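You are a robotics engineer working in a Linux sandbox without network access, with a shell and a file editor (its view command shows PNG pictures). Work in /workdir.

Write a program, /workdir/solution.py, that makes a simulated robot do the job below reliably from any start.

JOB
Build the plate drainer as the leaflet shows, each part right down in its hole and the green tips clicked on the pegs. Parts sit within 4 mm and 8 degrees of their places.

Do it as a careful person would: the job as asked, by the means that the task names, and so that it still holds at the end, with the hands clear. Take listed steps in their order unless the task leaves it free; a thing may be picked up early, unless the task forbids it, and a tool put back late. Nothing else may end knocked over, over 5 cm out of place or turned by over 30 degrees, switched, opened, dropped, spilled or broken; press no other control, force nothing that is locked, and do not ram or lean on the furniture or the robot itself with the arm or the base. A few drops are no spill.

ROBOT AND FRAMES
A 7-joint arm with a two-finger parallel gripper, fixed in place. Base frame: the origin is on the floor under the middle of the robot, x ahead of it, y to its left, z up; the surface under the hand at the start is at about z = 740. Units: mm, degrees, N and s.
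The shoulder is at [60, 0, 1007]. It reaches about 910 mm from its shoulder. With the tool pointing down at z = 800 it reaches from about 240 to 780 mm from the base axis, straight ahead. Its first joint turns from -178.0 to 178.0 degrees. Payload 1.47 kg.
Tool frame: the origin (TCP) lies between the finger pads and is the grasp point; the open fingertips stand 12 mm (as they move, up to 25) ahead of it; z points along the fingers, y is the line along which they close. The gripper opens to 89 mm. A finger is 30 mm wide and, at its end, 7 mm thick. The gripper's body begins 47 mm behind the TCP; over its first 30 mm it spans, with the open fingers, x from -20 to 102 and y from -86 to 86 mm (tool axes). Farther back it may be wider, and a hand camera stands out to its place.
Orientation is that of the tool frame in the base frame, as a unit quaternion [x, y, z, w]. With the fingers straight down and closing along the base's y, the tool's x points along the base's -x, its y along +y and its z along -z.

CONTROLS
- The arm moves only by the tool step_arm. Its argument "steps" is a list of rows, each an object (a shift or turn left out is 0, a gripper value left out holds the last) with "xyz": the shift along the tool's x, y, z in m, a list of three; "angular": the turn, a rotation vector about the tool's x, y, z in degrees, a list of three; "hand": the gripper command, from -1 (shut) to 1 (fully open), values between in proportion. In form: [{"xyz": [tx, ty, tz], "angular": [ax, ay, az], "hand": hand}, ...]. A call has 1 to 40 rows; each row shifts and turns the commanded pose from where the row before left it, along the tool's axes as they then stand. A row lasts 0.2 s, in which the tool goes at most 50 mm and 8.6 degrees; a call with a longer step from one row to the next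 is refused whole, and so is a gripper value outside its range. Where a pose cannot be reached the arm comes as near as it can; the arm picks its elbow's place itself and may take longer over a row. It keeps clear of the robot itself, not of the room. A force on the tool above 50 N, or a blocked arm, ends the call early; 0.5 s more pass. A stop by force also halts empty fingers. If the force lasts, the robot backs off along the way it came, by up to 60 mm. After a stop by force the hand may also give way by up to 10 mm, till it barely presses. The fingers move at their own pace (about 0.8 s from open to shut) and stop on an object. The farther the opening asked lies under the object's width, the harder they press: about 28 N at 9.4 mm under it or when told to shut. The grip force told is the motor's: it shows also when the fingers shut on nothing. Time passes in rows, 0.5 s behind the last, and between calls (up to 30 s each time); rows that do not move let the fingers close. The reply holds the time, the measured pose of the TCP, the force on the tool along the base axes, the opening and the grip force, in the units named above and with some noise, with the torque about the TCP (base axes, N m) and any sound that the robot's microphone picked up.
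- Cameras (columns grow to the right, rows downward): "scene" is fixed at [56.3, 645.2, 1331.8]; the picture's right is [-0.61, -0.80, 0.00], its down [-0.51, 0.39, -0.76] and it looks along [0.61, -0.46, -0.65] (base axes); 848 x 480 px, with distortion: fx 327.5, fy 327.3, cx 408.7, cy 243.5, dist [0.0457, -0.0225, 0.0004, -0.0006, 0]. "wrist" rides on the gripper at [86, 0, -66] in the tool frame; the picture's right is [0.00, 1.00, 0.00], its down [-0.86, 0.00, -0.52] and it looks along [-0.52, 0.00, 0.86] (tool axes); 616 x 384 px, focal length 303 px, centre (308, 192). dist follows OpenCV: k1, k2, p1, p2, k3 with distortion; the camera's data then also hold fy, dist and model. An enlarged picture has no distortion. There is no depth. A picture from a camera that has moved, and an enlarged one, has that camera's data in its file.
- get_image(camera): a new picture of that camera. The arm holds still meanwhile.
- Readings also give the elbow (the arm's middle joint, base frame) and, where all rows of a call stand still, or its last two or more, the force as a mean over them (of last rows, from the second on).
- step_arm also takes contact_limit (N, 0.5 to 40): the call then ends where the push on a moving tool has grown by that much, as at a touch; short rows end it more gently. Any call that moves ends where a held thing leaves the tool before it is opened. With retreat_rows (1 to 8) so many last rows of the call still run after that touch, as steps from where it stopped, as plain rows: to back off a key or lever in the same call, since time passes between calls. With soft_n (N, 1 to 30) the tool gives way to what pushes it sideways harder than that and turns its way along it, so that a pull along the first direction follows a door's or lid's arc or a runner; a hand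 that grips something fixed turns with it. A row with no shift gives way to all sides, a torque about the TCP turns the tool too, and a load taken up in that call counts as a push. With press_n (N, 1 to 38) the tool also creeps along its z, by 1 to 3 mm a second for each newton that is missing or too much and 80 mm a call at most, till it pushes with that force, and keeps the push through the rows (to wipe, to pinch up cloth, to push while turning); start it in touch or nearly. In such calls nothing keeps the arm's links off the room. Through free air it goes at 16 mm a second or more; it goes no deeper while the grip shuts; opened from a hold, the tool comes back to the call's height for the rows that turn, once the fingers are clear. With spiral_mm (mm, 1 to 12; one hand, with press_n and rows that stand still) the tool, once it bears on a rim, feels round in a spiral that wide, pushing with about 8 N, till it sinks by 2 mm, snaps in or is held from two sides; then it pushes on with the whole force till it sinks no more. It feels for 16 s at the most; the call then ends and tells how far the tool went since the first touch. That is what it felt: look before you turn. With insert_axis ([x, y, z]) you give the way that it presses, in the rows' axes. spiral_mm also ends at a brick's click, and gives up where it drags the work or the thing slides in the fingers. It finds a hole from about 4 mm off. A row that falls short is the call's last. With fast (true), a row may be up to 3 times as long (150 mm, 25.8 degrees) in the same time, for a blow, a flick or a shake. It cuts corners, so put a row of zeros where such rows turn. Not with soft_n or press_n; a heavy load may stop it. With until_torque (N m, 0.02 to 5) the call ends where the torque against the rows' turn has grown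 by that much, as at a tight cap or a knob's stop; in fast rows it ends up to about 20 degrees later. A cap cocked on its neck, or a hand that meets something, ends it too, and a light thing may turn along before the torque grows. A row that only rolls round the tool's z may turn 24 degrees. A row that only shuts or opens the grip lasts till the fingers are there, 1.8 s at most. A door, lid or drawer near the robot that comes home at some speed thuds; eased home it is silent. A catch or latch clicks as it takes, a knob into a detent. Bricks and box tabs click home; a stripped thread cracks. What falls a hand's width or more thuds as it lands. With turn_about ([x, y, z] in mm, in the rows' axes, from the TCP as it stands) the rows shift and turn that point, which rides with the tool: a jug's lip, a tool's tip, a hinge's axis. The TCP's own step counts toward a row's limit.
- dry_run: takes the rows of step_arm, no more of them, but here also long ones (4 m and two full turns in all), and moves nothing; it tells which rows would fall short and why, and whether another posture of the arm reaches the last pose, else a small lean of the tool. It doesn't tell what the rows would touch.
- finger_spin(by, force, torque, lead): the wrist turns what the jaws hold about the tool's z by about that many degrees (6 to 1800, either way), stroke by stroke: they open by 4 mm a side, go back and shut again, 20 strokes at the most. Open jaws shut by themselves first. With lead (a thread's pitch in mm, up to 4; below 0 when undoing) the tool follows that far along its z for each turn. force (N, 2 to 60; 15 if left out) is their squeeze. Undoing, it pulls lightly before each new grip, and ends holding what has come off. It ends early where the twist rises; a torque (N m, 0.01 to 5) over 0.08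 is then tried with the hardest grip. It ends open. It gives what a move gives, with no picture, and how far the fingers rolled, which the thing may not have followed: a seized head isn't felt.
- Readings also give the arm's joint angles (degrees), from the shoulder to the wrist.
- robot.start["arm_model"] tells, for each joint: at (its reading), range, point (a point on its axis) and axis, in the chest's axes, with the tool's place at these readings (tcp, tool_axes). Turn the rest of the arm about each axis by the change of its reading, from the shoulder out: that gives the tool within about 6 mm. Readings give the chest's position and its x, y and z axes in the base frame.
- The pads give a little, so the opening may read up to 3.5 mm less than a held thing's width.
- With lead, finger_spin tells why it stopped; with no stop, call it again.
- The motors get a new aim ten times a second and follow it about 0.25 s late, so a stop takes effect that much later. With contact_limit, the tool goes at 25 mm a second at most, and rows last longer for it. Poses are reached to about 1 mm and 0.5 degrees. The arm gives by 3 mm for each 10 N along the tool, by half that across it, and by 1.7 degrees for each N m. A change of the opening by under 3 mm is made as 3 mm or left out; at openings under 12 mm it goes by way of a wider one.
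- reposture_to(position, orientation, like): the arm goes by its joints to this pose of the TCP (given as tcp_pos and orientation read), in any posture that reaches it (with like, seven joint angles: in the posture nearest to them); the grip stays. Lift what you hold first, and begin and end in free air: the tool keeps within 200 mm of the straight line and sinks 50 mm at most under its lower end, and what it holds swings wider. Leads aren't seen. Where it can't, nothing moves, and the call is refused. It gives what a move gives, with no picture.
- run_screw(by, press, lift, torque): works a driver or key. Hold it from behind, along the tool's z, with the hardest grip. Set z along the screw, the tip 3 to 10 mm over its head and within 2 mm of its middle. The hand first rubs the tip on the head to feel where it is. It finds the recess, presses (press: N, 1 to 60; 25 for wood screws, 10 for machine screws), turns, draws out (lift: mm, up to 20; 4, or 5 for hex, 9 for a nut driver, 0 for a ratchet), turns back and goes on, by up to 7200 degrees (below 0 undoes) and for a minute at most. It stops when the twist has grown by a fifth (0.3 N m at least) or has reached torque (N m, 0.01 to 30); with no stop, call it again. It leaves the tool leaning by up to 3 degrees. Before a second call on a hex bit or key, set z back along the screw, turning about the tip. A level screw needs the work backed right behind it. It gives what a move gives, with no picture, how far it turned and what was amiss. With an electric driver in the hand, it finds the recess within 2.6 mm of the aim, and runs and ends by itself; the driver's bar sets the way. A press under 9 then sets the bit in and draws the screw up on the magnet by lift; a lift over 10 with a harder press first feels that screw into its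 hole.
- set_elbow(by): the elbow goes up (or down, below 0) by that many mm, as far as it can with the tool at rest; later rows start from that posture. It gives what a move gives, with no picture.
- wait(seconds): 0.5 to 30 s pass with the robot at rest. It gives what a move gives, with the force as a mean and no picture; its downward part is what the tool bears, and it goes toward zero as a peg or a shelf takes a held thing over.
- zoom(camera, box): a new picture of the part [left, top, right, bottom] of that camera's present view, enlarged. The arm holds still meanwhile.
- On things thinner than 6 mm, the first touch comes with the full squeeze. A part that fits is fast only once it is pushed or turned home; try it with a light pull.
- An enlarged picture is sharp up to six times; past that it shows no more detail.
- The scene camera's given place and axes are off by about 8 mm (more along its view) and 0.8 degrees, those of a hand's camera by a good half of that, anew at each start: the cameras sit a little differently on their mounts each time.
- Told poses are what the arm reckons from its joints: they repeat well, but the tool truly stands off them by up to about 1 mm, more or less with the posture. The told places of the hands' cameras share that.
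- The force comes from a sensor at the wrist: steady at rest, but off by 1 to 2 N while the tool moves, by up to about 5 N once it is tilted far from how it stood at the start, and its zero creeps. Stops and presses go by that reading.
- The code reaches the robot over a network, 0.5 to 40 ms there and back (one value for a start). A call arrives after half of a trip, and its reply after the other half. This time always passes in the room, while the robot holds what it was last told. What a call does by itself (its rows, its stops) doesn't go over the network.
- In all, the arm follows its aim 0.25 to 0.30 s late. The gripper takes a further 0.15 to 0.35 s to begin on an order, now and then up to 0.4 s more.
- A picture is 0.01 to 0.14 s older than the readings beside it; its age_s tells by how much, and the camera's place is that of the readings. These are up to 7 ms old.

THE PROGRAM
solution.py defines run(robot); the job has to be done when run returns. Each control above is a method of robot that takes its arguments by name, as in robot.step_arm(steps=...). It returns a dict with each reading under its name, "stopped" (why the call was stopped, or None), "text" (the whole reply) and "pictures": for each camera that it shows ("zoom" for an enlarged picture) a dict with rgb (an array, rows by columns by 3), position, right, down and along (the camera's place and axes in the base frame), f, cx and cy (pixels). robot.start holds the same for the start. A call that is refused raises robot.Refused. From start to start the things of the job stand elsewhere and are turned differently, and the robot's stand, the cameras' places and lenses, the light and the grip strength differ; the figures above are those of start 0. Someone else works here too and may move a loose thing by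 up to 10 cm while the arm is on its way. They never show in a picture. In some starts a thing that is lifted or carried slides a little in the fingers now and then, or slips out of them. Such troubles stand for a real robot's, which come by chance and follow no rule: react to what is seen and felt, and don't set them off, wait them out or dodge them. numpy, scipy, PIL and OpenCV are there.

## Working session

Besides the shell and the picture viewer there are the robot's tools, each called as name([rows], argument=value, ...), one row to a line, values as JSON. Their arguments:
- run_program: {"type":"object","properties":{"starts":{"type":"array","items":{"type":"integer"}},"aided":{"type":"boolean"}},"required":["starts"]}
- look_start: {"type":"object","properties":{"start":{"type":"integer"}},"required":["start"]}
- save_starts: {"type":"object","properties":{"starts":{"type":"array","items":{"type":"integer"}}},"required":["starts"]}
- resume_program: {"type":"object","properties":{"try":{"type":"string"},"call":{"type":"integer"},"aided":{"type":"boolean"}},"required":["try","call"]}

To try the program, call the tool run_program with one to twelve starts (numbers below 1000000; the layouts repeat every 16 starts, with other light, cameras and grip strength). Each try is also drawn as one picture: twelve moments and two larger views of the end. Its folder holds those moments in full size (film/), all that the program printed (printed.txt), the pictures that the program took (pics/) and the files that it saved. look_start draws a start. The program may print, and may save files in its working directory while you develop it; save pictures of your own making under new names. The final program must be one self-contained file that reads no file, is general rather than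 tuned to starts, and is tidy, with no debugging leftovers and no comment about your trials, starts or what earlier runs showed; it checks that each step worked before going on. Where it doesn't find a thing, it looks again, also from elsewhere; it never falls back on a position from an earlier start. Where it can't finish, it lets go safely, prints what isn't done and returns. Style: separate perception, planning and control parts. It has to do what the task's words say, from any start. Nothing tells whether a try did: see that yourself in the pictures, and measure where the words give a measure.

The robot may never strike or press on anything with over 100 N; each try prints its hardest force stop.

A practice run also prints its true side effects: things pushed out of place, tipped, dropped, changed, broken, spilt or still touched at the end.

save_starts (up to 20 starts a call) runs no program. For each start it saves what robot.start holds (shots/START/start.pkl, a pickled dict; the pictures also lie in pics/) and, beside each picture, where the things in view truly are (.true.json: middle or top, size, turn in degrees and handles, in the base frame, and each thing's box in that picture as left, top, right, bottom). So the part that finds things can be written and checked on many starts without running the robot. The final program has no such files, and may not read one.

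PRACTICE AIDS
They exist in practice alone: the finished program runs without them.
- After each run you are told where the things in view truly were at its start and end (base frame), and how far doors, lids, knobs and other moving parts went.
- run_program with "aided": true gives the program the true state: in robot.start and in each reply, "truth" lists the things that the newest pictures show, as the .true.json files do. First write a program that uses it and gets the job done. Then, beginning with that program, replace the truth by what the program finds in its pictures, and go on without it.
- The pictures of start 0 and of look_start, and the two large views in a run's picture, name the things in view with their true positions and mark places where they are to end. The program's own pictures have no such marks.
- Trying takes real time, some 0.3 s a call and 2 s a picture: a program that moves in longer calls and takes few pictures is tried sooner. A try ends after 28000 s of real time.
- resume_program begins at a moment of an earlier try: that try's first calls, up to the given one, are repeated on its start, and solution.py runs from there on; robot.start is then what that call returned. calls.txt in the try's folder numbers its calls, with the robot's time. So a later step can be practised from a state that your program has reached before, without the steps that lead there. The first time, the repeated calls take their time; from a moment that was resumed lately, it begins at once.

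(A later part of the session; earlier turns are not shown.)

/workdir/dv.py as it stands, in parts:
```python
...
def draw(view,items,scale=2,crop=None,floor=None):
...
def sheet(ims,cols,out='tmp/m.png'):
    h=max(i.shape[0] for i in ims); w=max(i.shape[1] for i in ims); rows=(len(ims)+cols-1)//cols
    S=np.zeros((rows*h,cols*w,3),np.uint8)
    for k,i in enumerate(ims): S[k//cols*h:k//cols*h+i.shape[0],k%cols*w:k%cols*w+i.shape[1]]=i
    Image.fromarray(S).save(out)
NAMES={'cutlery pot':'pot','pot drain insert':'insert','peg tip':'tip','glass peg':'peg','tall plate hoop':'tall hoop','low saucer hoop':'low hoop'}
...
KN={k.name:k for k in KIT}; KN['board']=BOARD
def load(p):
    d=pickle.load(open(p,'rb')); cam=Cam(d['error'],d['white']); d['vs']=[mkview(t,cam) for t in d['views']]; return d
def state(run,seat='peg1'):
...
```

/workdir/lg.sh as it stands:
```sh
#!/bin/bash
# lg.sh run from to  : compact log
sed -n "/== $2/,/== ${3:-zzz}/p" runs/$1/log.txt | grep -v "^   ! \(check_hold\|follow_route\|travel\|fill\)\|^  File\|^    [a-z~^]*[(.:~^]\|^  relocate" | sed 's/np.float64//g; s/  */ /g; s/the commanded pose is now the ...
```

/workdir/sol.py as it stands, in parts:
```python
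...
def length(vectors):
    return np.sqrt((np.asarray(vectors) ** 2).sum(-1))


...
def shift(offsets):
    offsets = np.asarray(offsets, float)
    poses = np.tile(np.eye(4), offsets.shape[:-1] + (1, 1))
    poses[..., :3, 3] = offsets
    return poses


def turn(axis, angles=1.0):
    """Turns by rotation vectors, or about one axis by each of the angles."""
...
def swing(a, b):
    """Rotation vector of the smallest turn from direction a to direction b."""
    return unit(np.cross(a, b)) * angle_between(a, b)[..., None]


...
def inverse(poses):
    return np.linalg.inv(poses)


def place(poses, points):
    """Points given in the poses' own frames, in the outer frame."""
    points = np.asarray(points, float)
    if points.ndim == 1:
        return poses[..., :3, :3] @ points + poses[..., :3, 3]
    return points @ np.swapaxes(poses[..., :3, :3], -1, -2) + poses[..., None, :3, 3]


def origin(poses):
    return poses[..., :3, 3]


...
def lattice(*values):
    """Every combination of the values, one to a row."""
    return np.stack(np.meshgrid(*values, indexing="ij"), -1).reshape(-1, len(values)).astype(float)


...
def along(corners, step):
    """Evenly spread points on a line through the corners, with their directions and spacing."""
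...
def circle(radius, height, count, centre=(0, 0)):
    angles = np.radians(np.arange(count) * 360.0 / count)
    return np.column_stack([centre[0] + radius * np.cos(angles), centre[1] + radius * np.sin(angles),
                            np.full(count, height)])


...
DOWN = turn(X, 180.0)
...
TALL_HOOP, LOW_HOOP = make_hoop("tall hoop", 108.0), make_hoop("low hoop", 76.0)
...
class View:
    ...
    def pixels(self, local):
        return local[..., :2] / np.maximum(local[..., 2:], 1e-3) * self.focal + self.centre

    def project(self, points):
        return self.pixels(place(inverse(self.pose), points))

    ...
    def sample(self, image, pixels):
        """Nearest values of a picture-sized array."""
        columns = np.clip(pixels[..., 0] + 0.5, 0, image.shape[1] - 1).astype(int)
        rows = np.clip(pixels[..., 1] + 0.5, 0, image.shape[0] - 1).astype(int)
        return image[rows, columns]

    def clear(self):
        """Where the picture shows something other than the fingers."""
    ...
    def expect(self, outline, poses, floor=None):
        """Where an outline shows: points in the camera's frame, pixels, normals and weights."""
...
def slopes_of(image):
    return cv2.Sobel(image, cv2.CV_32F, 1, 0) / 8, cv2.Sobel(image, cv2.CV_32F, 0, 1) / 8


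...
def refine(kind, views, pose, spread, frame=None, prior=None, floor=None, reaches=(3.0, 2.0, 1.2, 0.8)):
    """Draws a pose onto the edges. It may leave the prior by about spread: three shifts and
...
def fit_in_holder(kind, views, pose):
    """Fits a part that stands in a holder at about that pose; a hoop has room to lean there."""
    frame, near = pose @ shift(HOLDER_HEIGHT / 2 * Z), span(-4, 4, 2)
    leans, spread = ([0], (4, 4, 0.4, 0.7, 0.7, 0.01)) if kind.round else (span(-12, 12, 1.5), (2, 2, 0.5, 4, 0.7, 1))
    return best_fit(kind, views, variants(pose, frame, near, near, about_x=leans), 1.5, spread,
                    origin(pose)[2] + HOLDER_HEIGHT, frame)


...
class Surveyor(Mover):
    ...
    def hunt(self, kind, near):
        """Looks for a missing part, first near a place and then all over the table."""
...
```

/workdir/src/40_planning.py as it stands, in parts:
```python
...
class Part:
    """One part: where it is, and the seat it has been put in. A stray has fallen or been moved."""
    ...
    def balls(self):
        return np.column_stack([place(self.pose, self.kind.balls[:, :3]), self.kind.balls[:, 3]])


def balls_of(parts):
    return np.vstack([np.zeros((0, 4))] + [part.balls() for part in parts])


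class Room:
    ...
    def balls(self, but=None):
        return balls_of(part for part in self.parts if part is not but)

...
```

```bash
cd /workdir && W=165 ./lg.sh 024_start14 'hoop 4' 'hoop 6' | grep -v "reposture\|^ press\|check q" | head -64
```

```text
== hoop 4 t 624.1 # 350
 plan 0.5 lean 11 twist -49 grasp 1 stop None cpu 0.2
 confirm q 0.40 moved [ 3.14 2.86 -0.29] tilt 2.4
 ! take Lost('the tall hoop was lost')
 hunt tall hoop [-12. 418. 27.]
 flat [(0.45, 96, 293, -24, 89, ''), (0.43, 96, 392, -24, 91, ''), (0.36, 96, 317, -24, 91, '')] askew [(0.71, -168, 271, 10, 90, ''), (0.69, -160, 270, 22, 90, ''),
 inspect 0.37 flat [(0.3, -184, 273, -22, 88, '')] askew [(0.37, -168, 271, 10, 91, '')] [-0. -1. -0.02] ERR [-180 0 -27] tilt 91/0
 inspect 0.41 flat [(0.24, -148, 298, -23, 95, '')] askew [(0.41, -165, 301, 24, 88, '')] [0.01 1. 0.03] ERR [-181 -68 2] tilt 88/82
 inspect 0.34 flat [(0.24, -179, 310, -24, 87, '')] askew [(0.34, -167, 316, 10, 89, '')] [-0. 1. 0.01] ERR [-193 -59 -12] tilt 89/82
 flat [(0.42, 104, 230, -23, 87, ''), (0.42, 103, 392, -23, 92, ''), (0.4, 104, 238, -23, 89, '')] askew [(0.64, 11, 222, 23, 83, ''), (0.64, 11, 222, 23, 83, ''), (
 inspect 0.62 flat [(0.38, -4, 229, -6, 89, '')] askew [(0.62, 11, 222, 22, 82, '')] [-0.41 -0.9 0.14] ERR [0 0 1] tilt 81/82
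 inspect 0.54 flat [(0.54, -52, 125, 28, 0, '')] askew [(0.29, -47, 137, 9, 85, 'X')] [ 0.01 -0. 1. ] ERR [-15 0 -7] tilt 0/0
 -> tall hoop [ 11. 222. 22.] 82 missing 0 ERR [0 0 1] tilt 81/82
 plan 17.3 lean 41 twist 20 grasp 156 stop [ 28. -264. -14.] cpu 15.6
 confirm q 0.83 moved [-0.73 0.86 -0.15] tilt 81.5
DROP hoop 4 [-30. 181. 184.]
 ! try_travel Lost('the tall hoop was lost')
 hunt tall hoop [-32. 140. 145.]
 flat [(0.49, -68, 123, 3, 90, ''), (0.41, -19, 234, -7, 94, ''), (0.39, -149, 35, -24, 90, '')] askew [(0.63, -196, 282, 63, 92, ''), (0.62, -190, 262, 58, 90, ''),
 inspect 0.28 flat [(0.28, -185, 285, -33, 89, '')] askew [(0.26, -197, 275, 62, 91, 'X')] [0.01 1. 0.02] ERR [-199 -4 -68] tilt 88/5
 inspect 0.37 flat [(0.28, -184, 275, 28, 2, '')] askew [(0.37, -198, 263, 57, 88, '')] [-0.03 1. 0.03] ERR [-192 -29 21] tilt 88/5
 inspect 0.41 flat [(0.41, -80, 124, 27, 2, 'X')] askew [(0.35, -68, 120, 2, 89, '')] [-0.03 -0.03 1. ] ERR [-35 -20 -6] tilt 2/0
 flat [(0.46, -148, -106, -25, 90, ''), (0.45, -45, -122, 2, 91, ''), (0.44, -148, -123, -25, 90, '')] askew [(0.77, 179, 5, -15, 91, ''), (0.76, 178, -42, -14, 89, 
 inspect 0.40 flat [(0.24, 191, 2, -34, 89, '')] askew [(0.4, 182, 7, -15, 91, '')] [-0.01 1. -0.02] ERR [198 -19 -40] tilt 91/89
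 inspect 0.44 flat [(0.28, 188, -44, -34, 90, '')] askew [(0.44, 171, -41, -10, 90, '')] [-0. -1. -0.] ERR [224 -62 -32] tilt 90/89
 inspect 0.47 flat [(0.27, 166, -19, -32, 91, '')] askew [(0.47, 173, -24, -13, 86, '')] [-0.02 -1. 0.06] ERR [213 -48 -35] tilt 86/89
 flat [(0.61, -227, 327, 15, 1, 'X'), (0.44, -223, 273, 18, 2, 'X'), (0.4, -116, 392, -23, 93, '')] askew [(0.52, -17, 403, 15, 91, 'X'), (0.47, -30, 403, 16, 91, 'X
 flat [(0.41, 96, 403, -24, 91, ''), (0.31, 99, 316, -21, 90, ''), (0.3, 8, 324, -8, 90, 'X')] askew [(0.76, 163, 94, -11, 91, ''), (0.74, 103, 164, 44, 90, 'X'), (0
 inspect 0.34 flat [(0.34, 147, 106, -31, 91, '')] askew [(0.31, 161, 92, -15, 90, '')] [ 0.01 -1. -0.01] ERR [103 26 -56] tilt 90/89
 flat [(0.53, -21, 389, -7, 91, ''), (0.52, -21, 388, -9, 90, ''), (0.51, -138, 402, -24, 91, '')] askew [(0.69, -167, 343, 43, 85, 'X'), (0.55, -170, 394, 42, 92, '
 inspect 0.35 flat [(0.35, -153, 392, -23, 93, '')] askew [(0.27, -177, 391, 34, 92, '')] [ 0.01 1. -0.05] ERR [-251 94 -57] tilt 93/5
 inspect 0.43 flat [(0.43, -4, 388, -6, 90, '')] askew [(0.32, -19, 390, -9, 92, '')] [ 1. -0.01 0. ] ERR [-202 120 -31] tilt 89/89
 inspect 0.50 flat [(0.5, -19, 388, -10, 90, '')] askew [(0.5, -19, 388, -10, 90, '')] [-1. 0.01 -0. ] ERR [-213 109 -31] tilt 90/89
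 flat [(0.55, 146, -167, 18, 4, 'X'), (0.53, 145, -178, 28, 3, 'X'), (0.5, -45, -123, 2, 92, '')] askew [(0.59, -39, -438, 19, 89, ''), (0.59, -52, -438, 17, 91, '')
 inspect 0.35 flat [(0.14, -48, -436, -24, 91, 'X')] askew [(0.35, -37, -439, 17, 90, '')] [-1. 0. 0.] ERR [ 368 -368 -20] tilt 89/3
 inspect 0.32 flat [] askew [(0.32, -20, -435, 16, 90, '')] [1. 0.01 0.01] ERR [ 378 -354 -21] tilt 89/3
 inspect 0.43 flat [(0.43, -46, -120, 3, 90, '')] askew [(0.46, -46, -121, 2, 90, '')] [-0.02 -1. 0. ] ERR [ 138 -148 -32] tilt 89/3
 flat [(0.46, 110, -392, -25, 90, ''), (0.44, 151, -184, 18, 2, ''), (0.44, 153, -262, 18, 4, '')] askew [(0.53, 151, -154, -1, 114, ''), (0.48, 151, -173, 8, 107, '
 inspect 0.32 flat [(0.32, 145, -137, 18, 4, '')] askew [(0.33, 146, -152, -4, 118, 'X')] [-0.06 -0.04 1. ] ERR [284 -26 -19] tilt 4/3
 inspect 0.26 flat [(0.26, 148, -165, -23, 87, '')] askew [(0.17, 150, -177, 10, 108, 'X')] [ 0.03 -1. 0.05] ERR [307 -43 -56] tilt 86/3
 inspect 0.20 flat [(0.2, 138, -337, -34, 91, '')] askew [(0.22, 150, -350, -2, 123, '')] [-0.83 0.56 -0.01] ERR [ 421 -173 -68] tilt 90/3
 flat [(0.49, 97, -408, -24, 89, ''), (0.42, 69, -406, -22, 90, ''), (0.4, -135, -409, -24, 90, '')] askew [(0.49, -167, -357, 46, 90, ''), (0.42, -173, -357, 35, 87
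 inspect 0.36 flat [(0.36, 109, -393, -23, 91, '')] askew [(0.32, 97, -406, -24, 90, '')] [ 0.01 -1. -0.02] ERR [ 439 -233 -59] tilt 91/3
 inspect 0.33 flat [(0.24, -178, -368, -23, 91, '')] askew [(0.33, -166, -349, 44, 89, 'X')] [0.02 1. 0.02] ERR [ 213 -396 8] tilt 88/3
 -> tall hoop [-40. 115. 37.] 0 missing 1 ERR [0 1 0] tilt 0/0
 hunt tall hoop [ -52. -326. 209.]
 flat [(0.41, -134, -404, -22, 90, ''), (0.41, -134, -404, -22, 90, ''), (0.28, -69, -489, -32, 90, '')] askew [(0.7, -160, -170, 9, 89, ''), (0.62, -174, -182, -9, 
 inspect 0.25 flat [(0.25, -151, -165, 28, 2, 'X')] askew [(0.16, -163, -166, 7, 88, 'X')] [-0.01 0.02 1. ] ERR [ 95 -254 -9] tilt 1/3
 inspect 0.25 flat [(0.25, -186, -182, 26, 3, 'X')] askew [(0.25, -168, -184, -1, 88, '')] [-0.04 0.03 1. ] ERR [ 81 -290 -10] tilt 2/3
 inspect 0.31 flat [(0.31, -185, -185, 17, 2, 'X')] askew [(0.24, -190, -186, -10, 93, '')] [ 0.04 -0.01 1. ] ERR [ 84 -292 -19] tilt 2/3
 flat [(0.52, -46, -125, 2, 91, ''), (0.51, -44, -126, 3, 91, ''), (0.49, 35, -125, 2, 91, '')] askew [(0.53, -45, -125, 0, 89, ''), (0.44, 33, -120, -2, 94, ''), (0
 inspect 0.46 flat [(0.46, -44, -123, 4, 92, '')] askew [(0.46, -44, -123, 4, 92, '')] [-0.02 -1. -0.03] ERR [ 140 -149 -32] tilt 91/3
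 inspect 0.29 flat [(0.29, 34, -108, 3, 90, '')] askew [(0.32, 34, -124, 1, 93, '')] [ 0.04 1. -0.01] ERR [186 -83 -30] tilt 90/3
 flat [(0.46, -146, -393, -25, 91, ''), (0.33, 18, -403, -23, 89, ''), (0.32, 97, -408, -23, 91, '')] askew [(0.46, -192, -329, -9, 100, ''), (0.46, -195, -311, -11,
 inspect 0.28 flat [(0.22, -180, -322, -33, 90, '')] askew [(0.28, -197, -326, -14, 93, '')] [-0.02 1. -0.05] ERR [ 175 -401 -50] tilt 92/3
 inspect 0.33 flat [(0.33, -135, -403, -23, 92, '')] askew [(0.33, -146, -392, -26, 90, '')] [-1. 0.01 -0.04] ERR [ 273 -412 -57] tilt 92/3
 flat [(0.41, 98, -404, -24, 92, ''), (0.41, 109, -392, -24, 91, ''), (0.37, 109, -314, -24, 90, '')] askew [(0.6, 212, -137, 5, 91, ''), (0.6, 212, -139, 5, 89, '')
 inspect 0.48 flat [(0.34, 196, -134, 18, 2, '')] askew [(0.48, 212, -139, 6, 86, '')] [0. 1. 0.06] ERR [334 20 -30] tilt 86/3
 inspect 0.27 flat [(0.27, 232, -215, -31, 91, '')] askew [(0.23, 242, -220, -2, 150, 'X')] [-0.03 -1. -0.03] ERR [402 -20 -66] tilt 91/3
 inspect 0.53 flat [(0.35, 226, -200, -33, 89, '')] askew [(0.53, 211, -191, 16, 92, '')] [ 0.01 -1. -0.03] ERR [370 -17 -21] tilt 91/3
 flat [(0.52, -45, -123, 2, 90, ''), (0.45, -149, 34, -24, 90, ''), (0.43, -149, 74, -24, 90, '')] askew [(0.61, -216, 210, 71, 88, 'X'), (0.55, -219, 210, 70, 92, '
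 inspect 0.49 flat [(0.49, -45, -123, 2, 91, '')] askew [(0.48, -45, -123, 2, 90, '')] [-0.03 -1. -0.01] ERR [ 140 -149 -32] tilt 90/3
 inspect 0.37 flat [(0.37, -69, 16, 3, 92, '')] askew [(0.27, -56, 23, 54, 94, '')] [-0.01 1. -0.03] ERR [ 25 -67 -30] tilt 91/3
 flat [(0.44, -69, 127, 4, 89, ''), (0.41, -19, 402, -6, 96, ''), (0.38, -19, 398, -9, 92, '')] askew [(0.54, 131, 139, 0, 75, 'X'), (0.52, 149, 133, -18, 77, 'X'), 
```

```bash
cd /workdir && cat > t42.py <<'E'
from dv import *
# list hunts with the truth of loose hoops
def loose_truth(d):
    c,r,parts,kn=d['prior']; out=[]
    for T in d['truths']:
        for x in T:
            if NAMES.get(x['name'])==kn and all(length(np.array(x['centre'])-place(p,KN[n].middle))>14 for n,p in parts if n==kn) and all(x['centre']!=o['centre'] for o in out): out.append(x)
    return out
if __name__=='__main__':
    fs=sorted(glob.glob('runs/024_start14/*hoop4_hunt.pkl')); ims=[]
    for f in fs[1:3]:
        d=load(f); print(f,[(place(inverse(d['board']),x['centre']).round(),x['tilt']) for x in loose_truth(d)])
    d=load(fs[2]); x=loose_truth(d)[0]
    sheet([draw(v,[],3,(np.array(x['centre']),260)) for v in d['vs'][:3]],3)
E
python3 t42.py
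```

```text
runs/024_start14/o053_hoop4_hunt.pkl [(array([ 11., 222.,  22.]), 82)]
runs/024_start14/o057_hoop4_hunt.pkl [(array([ 55., 160.,  26.]), 89)]
```

View /workdir/tmp/m.png

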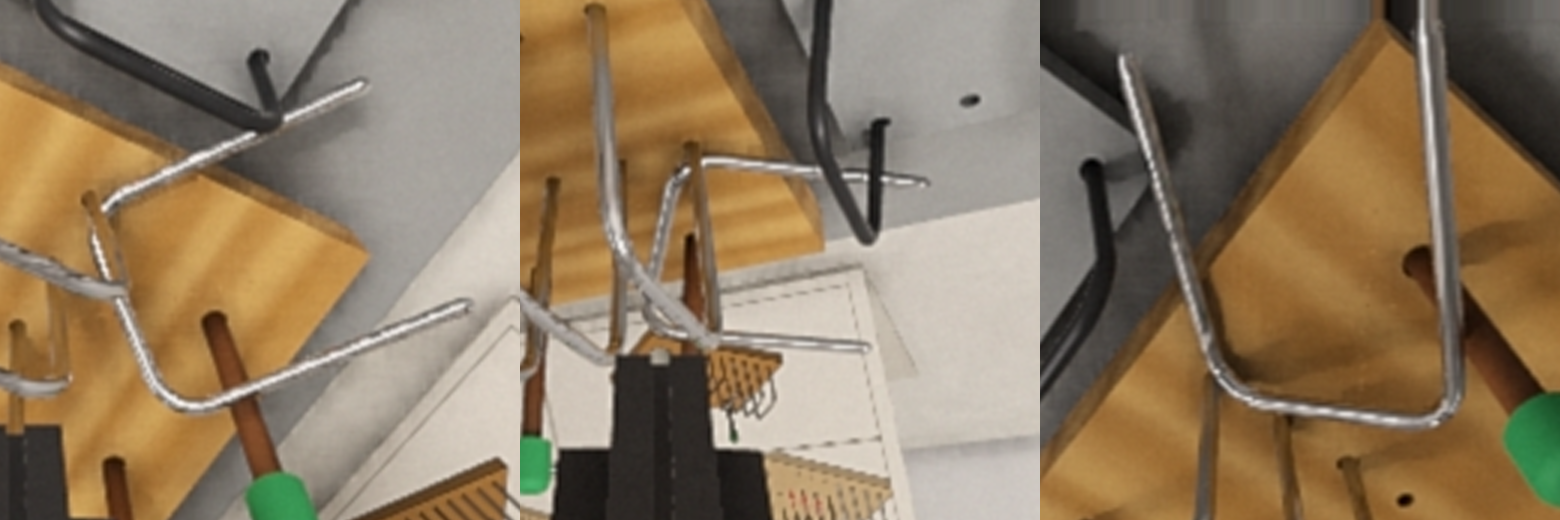

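```bash
cd /workdir && cat > t43.py <<'E'
from dv import *
ims=[]
for run,pat,i in [('024_start6','hoop3_inspect',0),('024_start5','hoop2_inspect',0),('024_start3','hoop3_inspect',0)]:
    for f in sorted(glob.glob(f'runs/{run}/*{pat}.pkl')):
        d=load(f); n,p=d['items'][0]; m=place(p,KN[n].middle)
        if any(NAMES.get(x['name'])==n and x['tilt']>60 and length(x['centre']-m)<12 for x in d['truths'][-1]): break
    print(f,[round(v.focal/length(m-origin(v.pose)),1) for v in d['vs']])
    ims.append([draw(v,[(KN[n],p,(255,0,0))],1,(m,190)) for v in d['vs'][:2]])
sheet([x[0] for x in ims]+[x[1] for x in ims],3)
E
python3 t43.py; W=150 ./lg.sh 024_start5 'hoop 2' 'hoop 3' | grep "plan\|confirm\|Lost\|DROP\|room\|#[0-9]* [0-9]" | head -14;  W=150 ./lg.sh 024_start6 'hoop 3' 'hoop 4' | grep "plan\|confirm\|Lost\|DROP\|room\|#[0-9]* [0-9]" | head -14
```

```text
runs/024_start6/o044_hoop3_inspect.pkl [np.float64(2.2), np.float64(2.2)]
runs/024_start5/o040_hoop2_inspect.pkl [np.float64(2.2), np.float64(2.2)]
runs/024_start3/o043_hoop3_inspect.pkl [np.float64(2.2), np.float64(2.2)]
== hoop 2 t 491.3 # 289
 plan 0.1 lean 16 twist -50 grasp 1 stop None cpu 0.1
 confirm q 0.87 moved [-1.15 4.13 -0.24] tilt 9.2
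DROP hoop 2 [-16. 285. 244.]
 ! try_travel Lost('the tall hoop was lost')
 no plan
 plan 0.0 lean 11 twist -52 grasp 1 stop None cpu 0.1
 confirm q 0.89 moved [-0.55 -0.05 0. ] tilt 8.8
== hoop 3 t 617.5 # 342
== hoop 3 t 572.6 # 316
 plan 0.1 lean 11 twist -44 grasp 1 stop None cpu 0.1
 confirm q 0.86 moved [-1.31 -1.14 -0.09] tilt 8.7
DROP hoop 3 [-10. 360. 163.]
 ! try_travel Lost('the tall hoop was lost')
 no plan
 plan 0.2 lean 17 twist -48 grasp 1 stop None cpu 0.2
 confirm q 0.85 moved [-3.2 3.64 -0.45] tilt 8.8
 #352 674.5 ['out of reach, approached as far as the arm can: row 3 (row 3: the arm is stretched; short by 8.0 mm and 0.0 degrees)'] [13.8, 748.4, 884
== hoop 4 t 700.3 # 368
```

View /workdir/tmp/m.png

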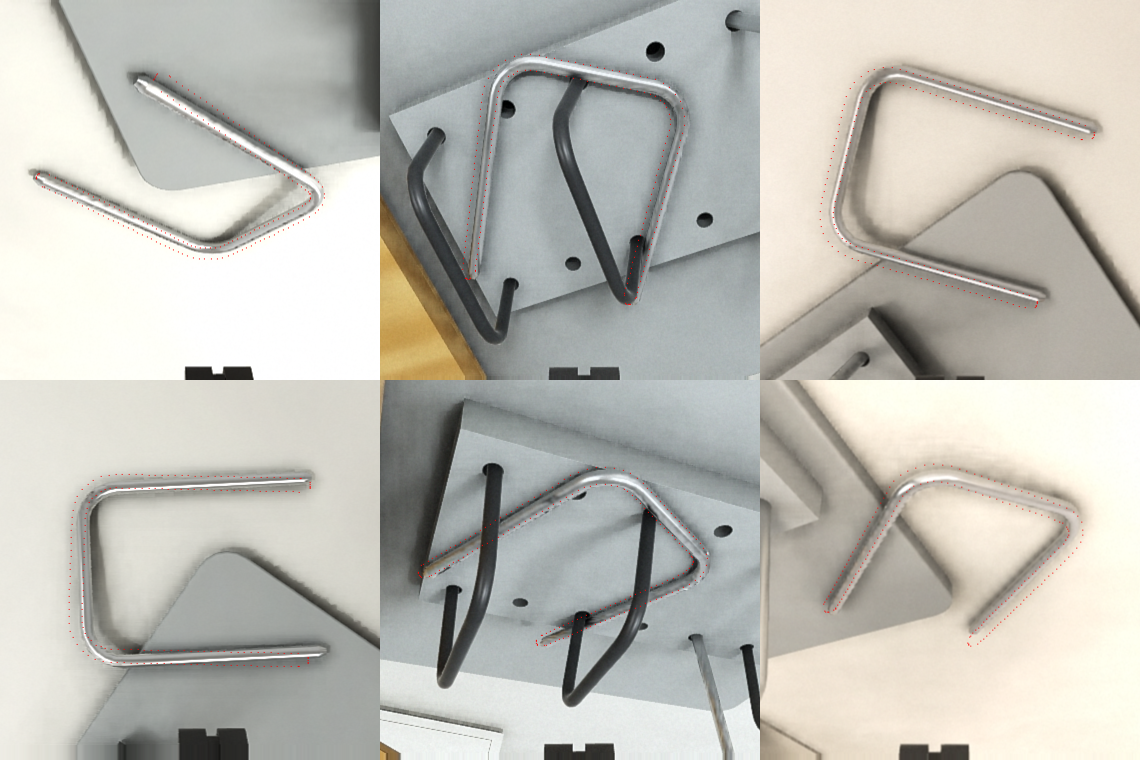

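```bash
cd /workdir && cat > t44.py <<'E'
from dv import *
def cases():
    out=[]
    for f in sorted(glob.glob('runs/02[4-9]_*/*hoop?_inspect.pkl')):
        d=pickle.load(open(f,'rb'))
        if not d.get('truths'): continue
        n,p=d['items'][0]; m=place(p,KN[n].middle)
        c=[x for x in d['truths'][-1] if NAMES.get(x['name'])==n and x['tilt']>20 and length(x['centre']-m)<10]
        if c and sum(o[1]==c[0]['centre'] for o in out)<2: out.append((f,c[0]['centre'],n))
    return out
if __name__=='__main__':
    E=[]
    for f,c,n in cases():
        d=load(f); p=d['items'][0][1]; k=KN[n]; vs=d['vs']
        a=refine(k.loose,vs,p,(5,5,5,8,8,8),reaches=(5,4,3,2,1.5))
        b=refine(k,vs,a.pose,(1,1,1,2,2,2),reaches=(1.2,0.8))
        q0=refine(k,vs,p,(.1,)*6,reaches=(.8,)).quality
        e=[place(x,k.middle+(0,0,.5))-c for x in (p,a.pose,b.pose)]; E.append([n=='tall hoop',*[length(x) for x in e],*[x[2] for x in e],q0,a.quality,b.quality])
    E=np.array(E)
    for t in (1,0):
        e=E[E[:,0]==t][:,1:]; print(len(e),'mean',e.mean(0),'\n   max',e.max(0),'\n   min',e.min(0))
E
python3 t44.py
```

```text
32 mean [ 3.84  3.01  2.95  0.93 -0.54 -0.48  0.53  0.78  0.54] 
   max [9.63 8.84 8.   6.09 6.66 7.57 0.73 0.93 0.75] 
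   min [ 1.05  0.63  0.68 -3.11 -6.74 -5.9   0.37  0.57  0.38]
14 mean [ 1.51  2.59  2.48  0.46 -1.07 -1.02  0.77  0.82  0.67] 
   max [2.56 5.78 5.37 2.28 1.85 0.7  0.9  0.93 0.84] 
   min [ 0.26  1.12  0.71 -0.5  -5.51 -5.03  0.56  0.6   0.39]
```

```bash
cd /workdir && cat > t45.py <<'E'
from dv import *
from t42 import loose_truth
def wires(v,width):
    size=2*int(0.75*width)+1
    rgb=cv2.GaussianBlur(v.rgb,(0,0),0.6); disc=cv2.getStructuringElement(cv2.MORPH_ELLIPSE,(size,size))
    hi,lo=(cv2.morphologyEx(rgb,op,disc) for op in (cv2.MORPH_CLOSE,cv2.MORPH_OPEN))
    thin=(hi-lo).max(-1)/(hi.mean(-1)+40)
    return cv2.GaussianBlur(np.clip(thin/0.3-0.15,0,1),(0,0),width/4)
ims=[]
for f,i in [('runs/024_start14/o057_hoop4_hunt.pkl',0),(sorted(glob.glob('runs/024_start6/*hoop3_hunt.pkl'))[0],1),(sorted(glob.glob('runs/024_start5/*hoop2_hunt.pkl'))[0],0)]:
    d=load(f); v=d['vs'][i]; w=6*v.focal/300
    ims+=[v.rgb.astype(np.uint8),np.dstack([np.clip(wires(v,w)*300,0,255).astype(np.uint8)]*3)]
sheet(ims,2)
E
python3 t45.py
```

```text
(no output)
```

View /workdir/tmp/m.png

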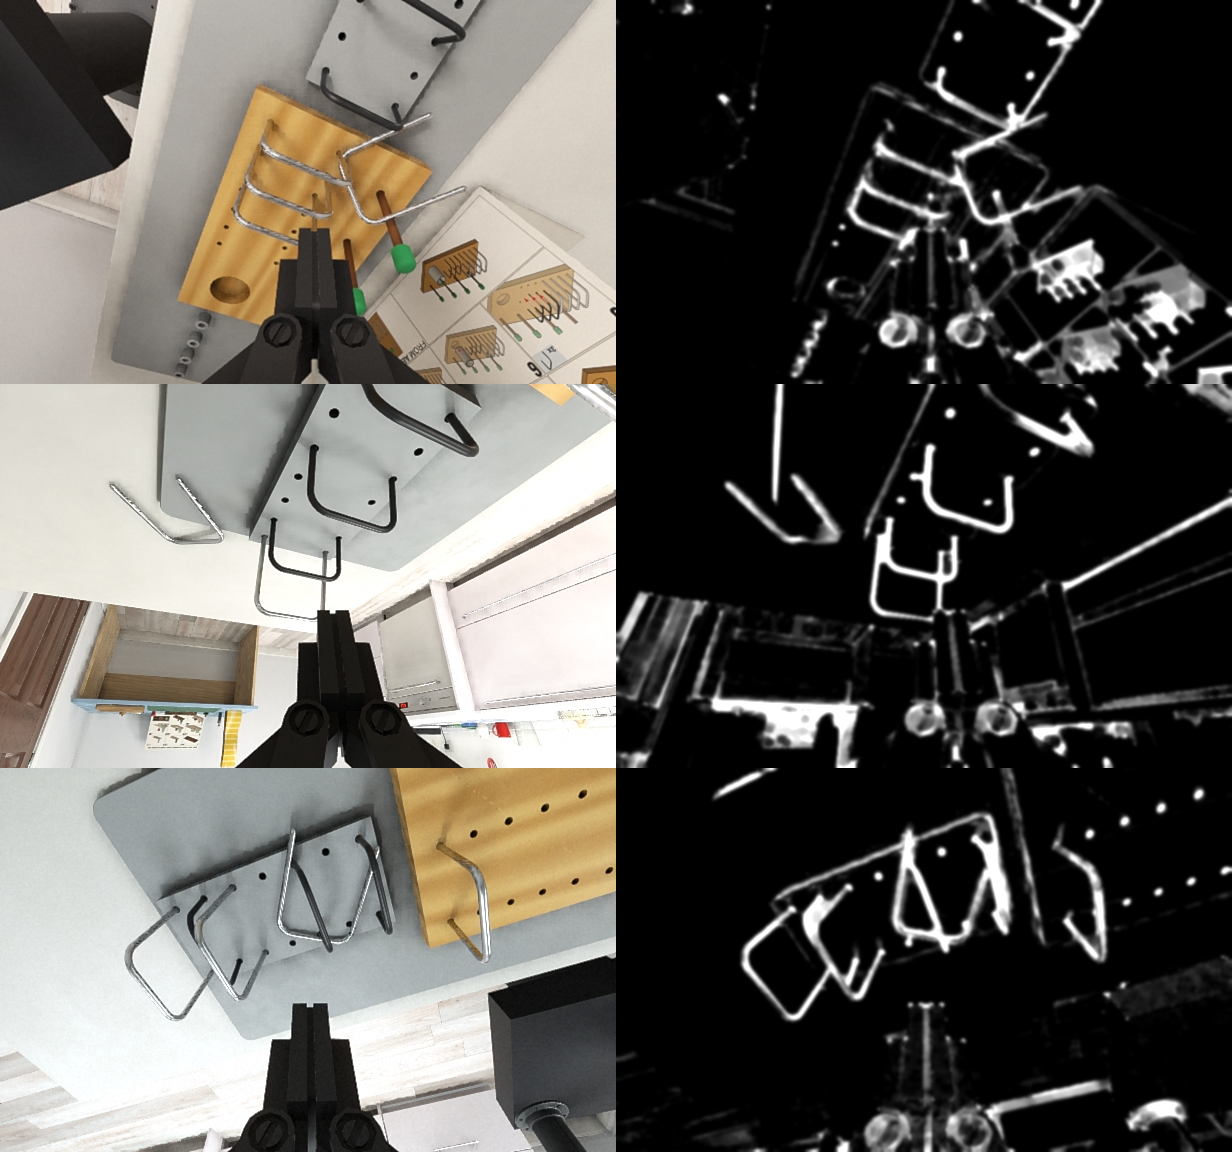

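```bash
cd /workdir && cat > t46.py <<'E'
from dv import *
from t42 import loose_truth
from scipy.ndimage import maximum_filter, gaussian_filter
def hide(v,balls):
    mask=np.ones(v.rgb.shape[:2],np.uint8); local=place(inverse(v.pose),balls[:,:3]); ok=local[:,2]>40
    for p,r in zip(v.pixels(local[ok]),(balls[ok,3]+2.5)*v.focal/local[ok,2]): cv2.circle(mask,(round(p[0]),round(p[1])),int(r+.5),0,-1)
    return mask>0
def wires(v,width,black):
    size=2*int(0.85*width)+1
    rgb=cv2.GaussianBlur(v.rgb,(0,0),0.6); disc=cv2.getStructuringElement(cv2.MORPH_ELLIPSE,(size,size))
    hi,lo=(cv2.morphologyEx(rgb,op,disc) for op in (cv2.MORPH_CLOSE,cv2.MORPH_OPEN))
    thin=(hi-(rgb if black else lo)).max(-1)/(hi.mean(-1)+40)
    return cv2.GaussianBlur(np.clip(thin/0.3-(0.4 if black else 0.15),0,1),(0,0),width/4)
def maps(k,vs,centre,balls,bias=.3):
    out=[]
    for v in vs:
        w=6*v.focal/length(centre-origin(v.pose)); m=wires(v,w,k is LOW_HOOP)
        m=np.clip(1.5*(m-0.8*cv2.GaussianBlur(m,(0,0),2*w)),0,1)
        out.append(np.where(v.clear()&hide(v,balls),m-bias,0).astype(np.float32))
    return out
def value(vs,ms,pts): return sum(v.sample(m,v.project(pts)) for v,m in zip(vs,ms))/len(vs)
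def fib(n):
    i=np.arange(n)+.5; z=i/n; a=i*2.39996; return np.column_stack([np.sqrt(1-z*z)*np.cos(a),np.sqrt(1-z*z)*np.sin(a),z])
def search(k,vs,ms,centre,radius,level,count=4):
    step=3.; low=np.array([*(centre[:2]-radius-60),level-9]); ax=[np.arange(a,b,step) for a,b in zip(low,(*(centre[:2]+radius+60),level+160))]
    V=value(vs,ms,lattice(*ax)).reshape([len(a) for a in ax]).astype(np.float32); V[:,:,:3]=-1; V[[0,-1]]=V[:,[0,-1]]=V[:,:,-1]=-.3
    def at(V,p): i=np.clip(((p-low)/step+.5).astype(np.int32),0,np.array(V.shape)-1); return V[i[...,0],i[...,1],i[...,2]]
    W=(V+maximum_filter(V,3))/2; S=gaussian_filter(V,.8)
    peaks=np.argwhere((S==maximum_filter(S,3))&(V>0.1)); peaks=peaks[np.argsort(-S[tuple(peaks.T)])[:600]]; seeds=low+step*peaks
    D=fib(400); line=at(W,seeds[:,None,None]+D[:,None]*np.arange(-24,25,6)[:,None]).mean(-1)
    o=np.argsort(-line.max(1))[:120]; sh=shift(seeds[o])@turn(swing(Z,D[line.argmax(1)[o]]))
    rolls=turn(Z,np.arange(0,360,6)); ways=(np.concatenate([rolls,rolls@DOWN])[:,None]@shift(-k.shank)).reshape(-1,4,4)
    pts=k.loose.outline.point; few=pts[::2]; wp=place(ways,few); G=[];Sc=[]
    for s in sh:
        sc=at(W,place(s,wp)).mean(-1); b=np.argsort(-sc)[:3]; G+=list(s@ways[b]); Sc+=list(sc[b])
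    G,Sc=np.array(G).reshape(-1,4,4),np.array(Sc); G=G[np.argsort(-Sc)[:40]]
    if not len(G): return []
    G,Sc=climb(k,vs,ms,G)
    out=[]
    for i in np.argsort(-Sc):
        if all(length(place(G[i],k.middle)-place(p,k.middle))>15 for _,p in out): out.append((Sc[i],G[i]))
    return out[:count]
def score(k,vs,ms,G):
    x=value(vs,ms,place(G,k.loose.outline.point)); return (x.mean(-1)+np.min([s.mean(-1) for s in np.array_split(x,4,-1)],0))/2
def climb(k,vs,ms,G,size=3.,n=60):
    rng=np.random.default_rng(0); mid=shift(k.middle)
    while size>.3:
        st=rng.normal(size=(n,6))*size; st[0]=0; T=G[:,None]@mid@shift(st[:,:3])@turn(st[:,3:]*1.2)@inverse(mid)
        sc=score(k,vs,ms,T); G=T[np.arange(len(G)),sc.argmax(1)]; size*=.85
    return G,sc.max(1)
if __name__=='__main__':
  res=[];seen={}
  for f in sorted(glob.glob('runs/024_*/*hoop?_hunt.pkl')):
    d=load(f); c,r,parts,kn=d['prior']; k=KN[kn]; vs=d['vs']
    if len(vs)<2: continue
    tr=[x for x in loose_truth(d) if x['tilt']>12 and length((x['centre']-c)[:2])<r]
    key=(f.split('/')[1],kn,str([x['centre'] for x in tr]) if tr else str(c.round(-2)))
    seen[key]=seen.get(key,0)+1
    if seen[key]>(2 if tr else 1): continue
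    t=time.time(); P=[Part(KN[n],p) for n,p in parts]
    for p in P:
        if p.in_holder and not p.kind.round and length(p.middle-c)<r+80:
            fit=fit_in_holder(p.kind,vs,p.pose); p.pose=fit.pose if fit.quality>.6 else p.pose
    ms=maps(k,vs,c,balls_of(P)); out=search(k,vs,ms,c,r,d['board'][2,3]-36)
    errs=[min([length(place(p,k.middle)-x['centre']) for x in loose_truth(d)],default=99) for _,p in out]
    hit=[(i,s,e) for i,((s,_),e) in enumerate(zip(out,errs)) if e<12]; false=max([s for (s,_),e in zip(out,errs) if e>30],default=0)
    res.append((f[9:],kn,bool(tr),hit[:1],false,time.time()-t))
  pickle.dump(res,open('tmp/res.pkl','wb'))
  for kn in ('tall hoop','low hoop'):
    R=[r for r in res if r[1]==kn]; P=[r for r in R if r[2]]
    print(kn,len(R),'present',len(P),'first',sum(bool(r[3]) and r[3][0][0]==0 for r in P),'t %.1f'%np.mean([r[5] for r in R]))
    print(' true',np.sort([r[3][0][1] for r in P if r[3]])); print(' err',np.sort([r[3][0][2] for r in P if r[3]]).round()); print(' false',np.sort([r[4] for r in R])[-12:])
    print(' miss',[(r[0],r[3]) for r in P if not r[3] or r[3][0][0]])
E
time python3 t46.py
```

```text
tall hoop 49 present 29 first 18 t 1.4
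 true [0.1  0.12 0.17 0.18 0.19 0.2  0.2  0.21 0.21 0.22 0.25 0.25 0.27 0.27 0.27 0.29 0.3  0.32 0.32 0.34 0.48]
 err [1. 1. 1. 2. 2. 2. 2. 2. 2. 3. 3. 3. 4. 4. 4. 5. 5. 5. 7. 7. 9.]
 false [0.21 0.22 0.23 0.23 0.26 0.27 0.31 0.37 0.4  0.4  0.42 0.43]
 miss [('start12/o028_hoop1_hunt.pkl', []), ('start12/o056_hoop2_hunt.pkl', [(1, np.float32(0.19897299), np.float64(6.718216284340046))]), ('start12/o116_hoop3_hunt.pkl', []), ('start12/o124_hoop3_hunt.pkl', []), ('start14/o026_hoop1_hunt.pkl', [(1, np.float32(0.19542983), np.float64(1.4112238472535221))]), ('start14/o030_hoop1_hunt.pkl', [(3, np.float32(0.10481634), np.float64(9.025441154180697))]), ('start14/o061_hoop4_hunt.pkl', []), ('start3/o049_hoop4_hunt.pkl', []), ('start3/o052_hoop4_hunt.pkl', []), ('start6/o029_hoop2_hunt.pkl', []), ('start9/o032_hoop3_hunt.pkl', [])]
low hoop 23 present 13 first 11 t 1.2
 true [0.16 0.19 0.22 0.22 0.23 0.24 0.27 0.42 0.46 0.5  0.53]
 err [2. 2. 2. 2. 3. 3. 3. 4. 4. 4. 8.]
 false [0.15 0.16 0.16 0.16 0.16 0.16 0.17 0.18 0.19 0.23 0.27 0.34]
 miss [('start12/o146_hoop5_hunt.pkl', []), ('start6/o083_hoop5_hunt.pkl', [])]
real	1m35.828s
user	1m49.233s
sys	0m6.721s
```

```bash
cd /workdir && cat > t47.py <<'E'
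from t46 import *
ims=[]
for n in sys.argv[1:]:
    d=load(glob.glob('runs/024_start%s_*hunt.pkl'%n)[0]); c,r,parts,kn=d['prior']; k=KN[kn]; vs=d['vs']; P=[Part(KN[n],p) for n,p in parts]
    for p in P:
        if p.in_holder and not p.kind.round and length(p.middle-c)<r+80:
            fit=fit_in_holder(p.kind,vs,p.pose); p.pose=fit.pose if fit.quality>.6 else p.pose
    ms=maps(k,vs,c,balls_of(P)); out=search(k,vs,ms,c,r,d['board'][2,3]-36)
    x=[x for x in loose_truth(d) if x['tilt']>12][0]; m=np.array(x['centre'],float); print(n,place(inverse(d['board']),m).round(),x['tilt'],'off',round(length((m-c)[:2])),[round(float(s),2) for s,_ in out])
    for v,mp in zip(vs,ms):
        q=v.project(m); im=v.rgb.astype(np.uint8); g=np.dstack([np.clip((mp+.3)*255,0,255).astype(np.uint8)]*3)
        for p in v.project(place(out[0][1],k.loose.outline.point)): cv2.circle(g,(round(p[0]),round(p[1])),1,(255,0,0),-1)
        ims+=[cv2.getRectSubPix(a,(190,190),(float(np.clip(q[0],95,520)),float(np.clip(q[1],95,288)))) for a in (im,g)]
sheet(ims,6)
E
python3 t47.py 12/o028 12/o116 14/o061 3/o049 6/o029 9/o032
```

```text
12/o028 [ 70. 248. -12.] 102 off 151 [0.16, 0.15, 0.11, 0.1]
12/o116 [-100. -457.  -25.] 82 off 165 [0.21, 0.2, 0.19, 0.19]
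14/o061 [ 55. 160.  26.] 89 off 197 [0.19, 0.14, 0.13, 0.12]
3/o049 [110. 449. -28.] 90 off 4 [0.2, 0.14, 0.13, 0.12]
6/o029 [-40. 268.  21.] 89 off 35 [0.4, 0.37, 0.36]
9/o032 [-102.  472.  -27.] 90 off 148 [0.13, 0.13, 0.11, 0.09]
```

View /workdir/tmp/m.png

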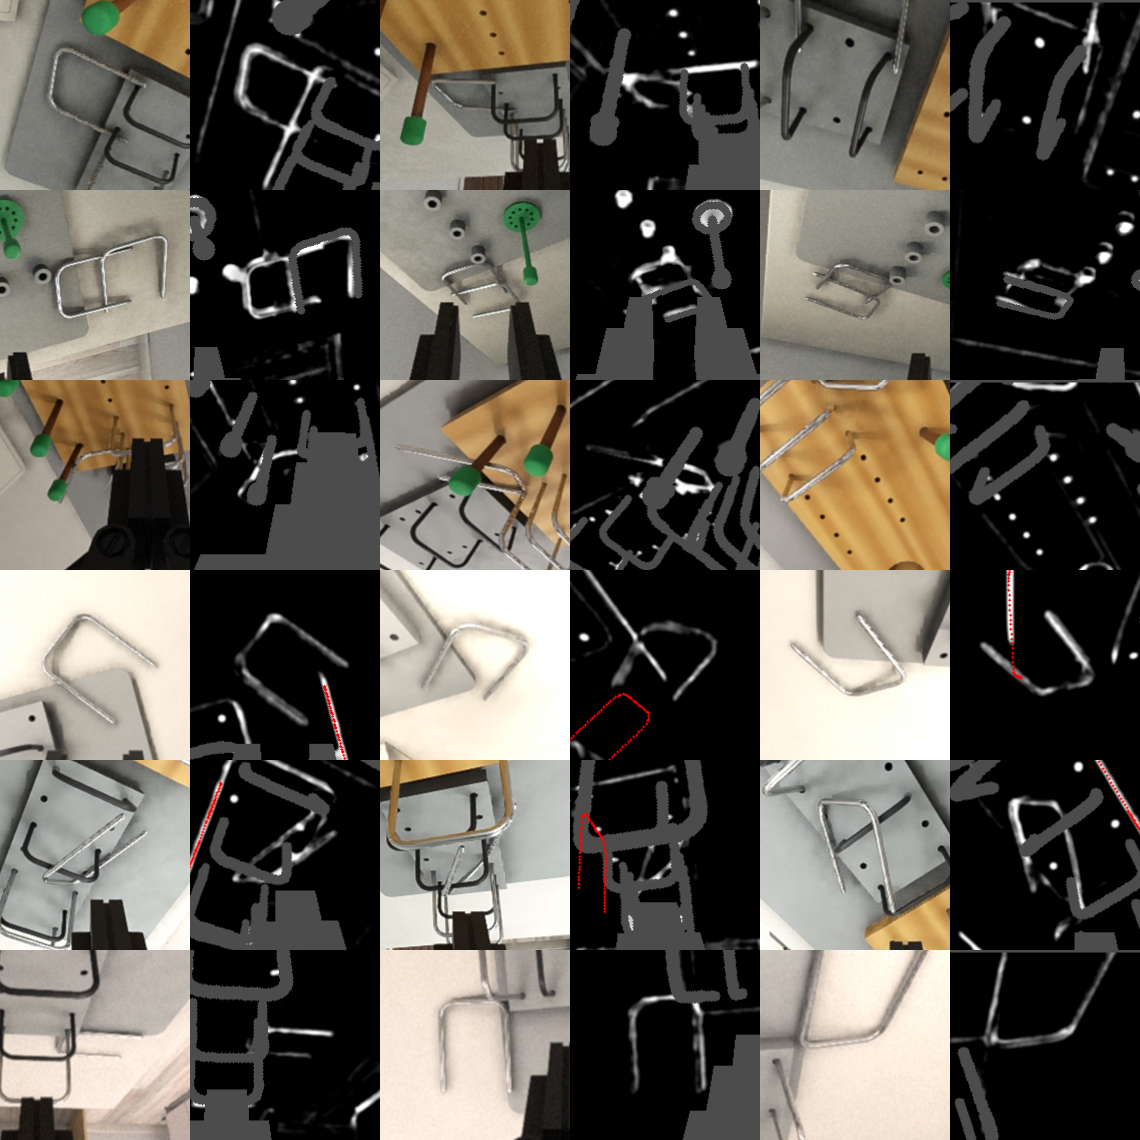

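```bash
cd /workdir && cat > t48.py <<'E'
from t46 import *
data=[];seen={}
for f in sorted(glob.glob('runs/024_*/*hoop?_hunt.pkl')):
    d=load(f); c,r,parts,kn=d['prior']; k=KN[kn]; vs=d['vs']
    if len(vs)<2: continue
    tr=[x for x in loose_truth(d) if x['tilt']>12 and length((x['centre']-c)[:2])<r]
    key=(f.split('/')[1],kn,str([x['centre'] for x in tr]) if tr else str(c.round(-2)))
    seen[key]=seen.get(key,0)+1
    if seen[key]>(2 if tr else 1): continue
    P=[Part(KN[n],p) for n,p in parts]
    for p in P:
        if p.in_holder and not p.kind.round and length(p.middle-c)<r+80:
            fit=fit_in_holder(p.kind,vs,p.pose); p.pose=fit.pose if fit.quality>.6 else p.pose
    data.append((f,[(p.kind.name,p.pose) for p in P],[length((x['centre']-c)[:2]) for x in tr]))
pickle.dump(data,open('tmp/hunts.pkl','wb'))
E
python3 t48.py; cat > t49.py <<'E'
import t46
from t46 import *
O=dict(sat=.2,lo=.05,bias=.4,norm=0.,edge=1,ori=1,worst=.5,grow=2.5); O.update({a.split('=')[0]:float(a.split('=')[1]) for a in sys.argv[1:] if '=' in a})
def maps(k,vs,centre,balls):
    out=[]
    for v in vs:
        w=6*v.focal/length(centre-origin(v.pose)); size=2*int(0.85*w)+1
        rgb=cv2.GaussianBlur(v.rgb,(0,0),max(0.6,w/10)); disc=cv2.getStructuringElement(cv2.MORPH_ELLIPSE,(size,size))
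        hi,lo=(cv2.morphologyEx(rgb,op,disc) for op in (cv2.MORPH_CLOSE,cv2.MORPH_OPEN)); black=k is LOW_HOOP
        thin=(hi-(rgb if black else lo)).max(-1)/(hi.mean(-1)+40)/(2 if black else 1)
        m=cv2.GaussianBlur(np.clip((thin-O['lo'])/(O['sat']-O['lo']),0,1),(0,0),w/4)
        a,b=slopes_of(rgb); par=[cv2.GaussianBlur(x.sum(-1),(0,0),w/2) for x in (a*a-b*b,2*a*b,a*a+b*b)]
        ok=v.clear()&hide(v,balls); v.field=((par[0]+1j*par[1])/(par[2]+1e-3)*m*ok).astype(np.complex64); v.ok=ok
        out.append(np.where(ok,(abs(v.field) if O['ori']>1 else m)-O['bias'],0).astype(np.float32))
    return out
def score(k,vs,ms,G):
    tot=0; sh=G.shape[:-2]; G=G.reshape(-1,4,4)
    for v in vs:
        _,px,n,w=v.expect(k.loose.outline,G); x=(v.sample(v.field,px)*(n[...,0]-1j*n[...,1])**2).real
        tot=tot+w/4*(np.maximum(x,0)-O['bias']*v.sample(v.ok,px))/len(vs)
    return ((1-O['worst'])*tot.mean(-1)+O['worst']*np.min([s.mean(-1) for s in np.array_split(tot,4,-1)],0)).reshape(sh)
if O['ori']: t46.score=score
def known(f,parts):
    b=balls_of([Part(KN[n],p) for n,p in parts])
    if O['edge']:
        R=state(f.split('/')[1])[0]
        for s in R.supports:
            p=place(s.pose,along([(x,y,s.low[2]) for x,y in (s.low[:2],(s.high[0],s.low[1]),s.high[:2],(s.low[0],s.high[1]),s.low[:2])],4)[0]); b=np.vstack([b,np.c_[p,np.full(len(p),2.)]])
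    return b
if __name__=='__main__':
  res=[]
  for f,parts,off in pickle.load(open('tmp/hunts.pkl','rb')):
    d=load(f); c,r,_,kn=d['prior']; k=KN[kn]; vs=d['vs']; t=time.time()
    ms=maps(k,vs,c,known(f,parts)); out=search(k,vs,ms,c,r,d['board'][2,3]-36)
    errs=[min([length(place(p,k.middle)-x['centre']) for x in loose_truth(d)],default=99) for _,p in out]
    hit=[(i,s,e) for i,((s,_),e) in enumerate(zip(out,errs)) if e<12]; false=max([s for (s,_),e in zip(out,errs) if e>30],default=0)
    res.append((f[14:21].replace('t',''),kn,off and round(off[0]),hit[:1],false,time.time()-t))
  print(sys.argv[1:])
  for kn in ('tall hoop','low hoop'):
    R=[r for r in res if r[1]==kn]; P=[r for r in R if r[2]!=[]]
    print(kn,len(R),'present',len(P),'first',sum(bool(r[3]) and r[3][0][0]==0 for r in P),'t %.1f'%np.mean([r[5] for r in R]),'true',np.percentile([r[3][0][1] for r in P if r[3]],(0,20,50)),'err',np.percentile([r[3][0][2] for r in P if r[3]],(50,90)),'false',np.sort([r[4] for r in R])[-6:])
    print('  miss',*[(r[0],r[2],r[3] and r[3][0][0]) for r in P if not r[3] or r[3][0][0]])
E
export OMP_NUM_THREADS=1 OPENBLAS_NUM_THREADS=1; (python3 t49.py > tmp/a.txt; python3 t49.py ori=0 >> tmp/a.txt) & (python3 t49.py ori=2 > tmp/b.txt; python3 t49.py ori=2 edge=0 >> tmp/b.txt); wait; cat tmp/a.txt tmp/b.txt
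```

```text
[]
tall hoop 49 present 29 first 25 t 2.8 true [0.05 0.09 0.15] err [3.84 7.33] false [0.12 0.12 0.13 0.13 0.14 0.2 ]
  miss ('12/o116', 165, 1) ('12/o124', 143, []) ('14/o061', 197, []) ('6/o029_', 35, [])
low hoop 23 present 13 first 8 t 1.9 true [0.02 0.03 0.09] err [2.48 5.35] false [0.03 0.04 0.04 0.05 0.09 0.1 ]
  miss ('12/o146', 28, []) ('12/o149', 2, []) ('12/o157', 10, []) ('6/o082_', 19, []) ('6/o083_', 126, [])
['ori=0']
tall hoop 49 present 29 first 25 t 1.1 true [0.15 0.18 0.29] err [4.01 6.67] false [0.3  0.3  0.31 0.34 0.35 0.4 ]
  miss ('12/o056', 75, 2) ('12/o124', 143, []) ('14/o061', 197, []) ('6/o029_', 35, [])
low hoop 23 present 13 first 7 t 0.8 true [0.07 0.09 0.19] err [2.47 6.65] false [0.09 0.09 0.09 0.1  0.15 0.21]
  miss ('12/o146', 28, []) ('12/o149', 2, []) ('12/o157', 10, []) ('14/o114', 129, 1) ('6/o082_', 19, []) ('6/o083_', 126, 2)
['ori=2']
tall hoop 49 present 29 first 25 t 2.8 true [0.05 0.09 0.15] err [3.13 6.89] false [0.12 0.13 0.13 0.13 0.16 0.2 ]
  miss ('12/o116', 165, 1) ('12/o124', 143, []) ('14/o061', 197, []) ('6/o029_', 35, 2)
low hoop 23 present 13 first 6 t 1.8 true [0.02 0.04 0.1 ] err [2.33 5.34] false [0.03 0.04 0.04 0.06 0.09 0.1 ]
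  miss ('12/o146', 28, []) ('12/o149', 2, []) ('12/o157', 10, []) ('14/o114', 129, 1) ('3/o064_', 8, []) ('6/o082_', 19, []) ('6/o083_', 126, [])
['ori=2', 'edge=0']
tall hoop 49 present 29 first 25 t 2.6 true [0.04 0.11 0.18] err [3.15 7.12] false [0.14 0.16 0.2  0.21 0.22 0.24]
  miss ('12/o116', 165, []) ('12/o124', 143, []) ('14/o061', 197, []) ('6/o029_', 35, [])
low hoop 23 present 13 first 6 t 1.8 true [0.   0.04 0.15] err [2.44 4.59] false [0.04 0.05 0.06 0.06 0.09 0.09]
  miss ('12/o146', 28, []) ('12/o149', 2, []) ('12/o157', 10, []) ('14/o114', 129, []) ('3/o064_', 8, []) ('6/o082_', 19, 2) ('6/o083_', 126, [])
```

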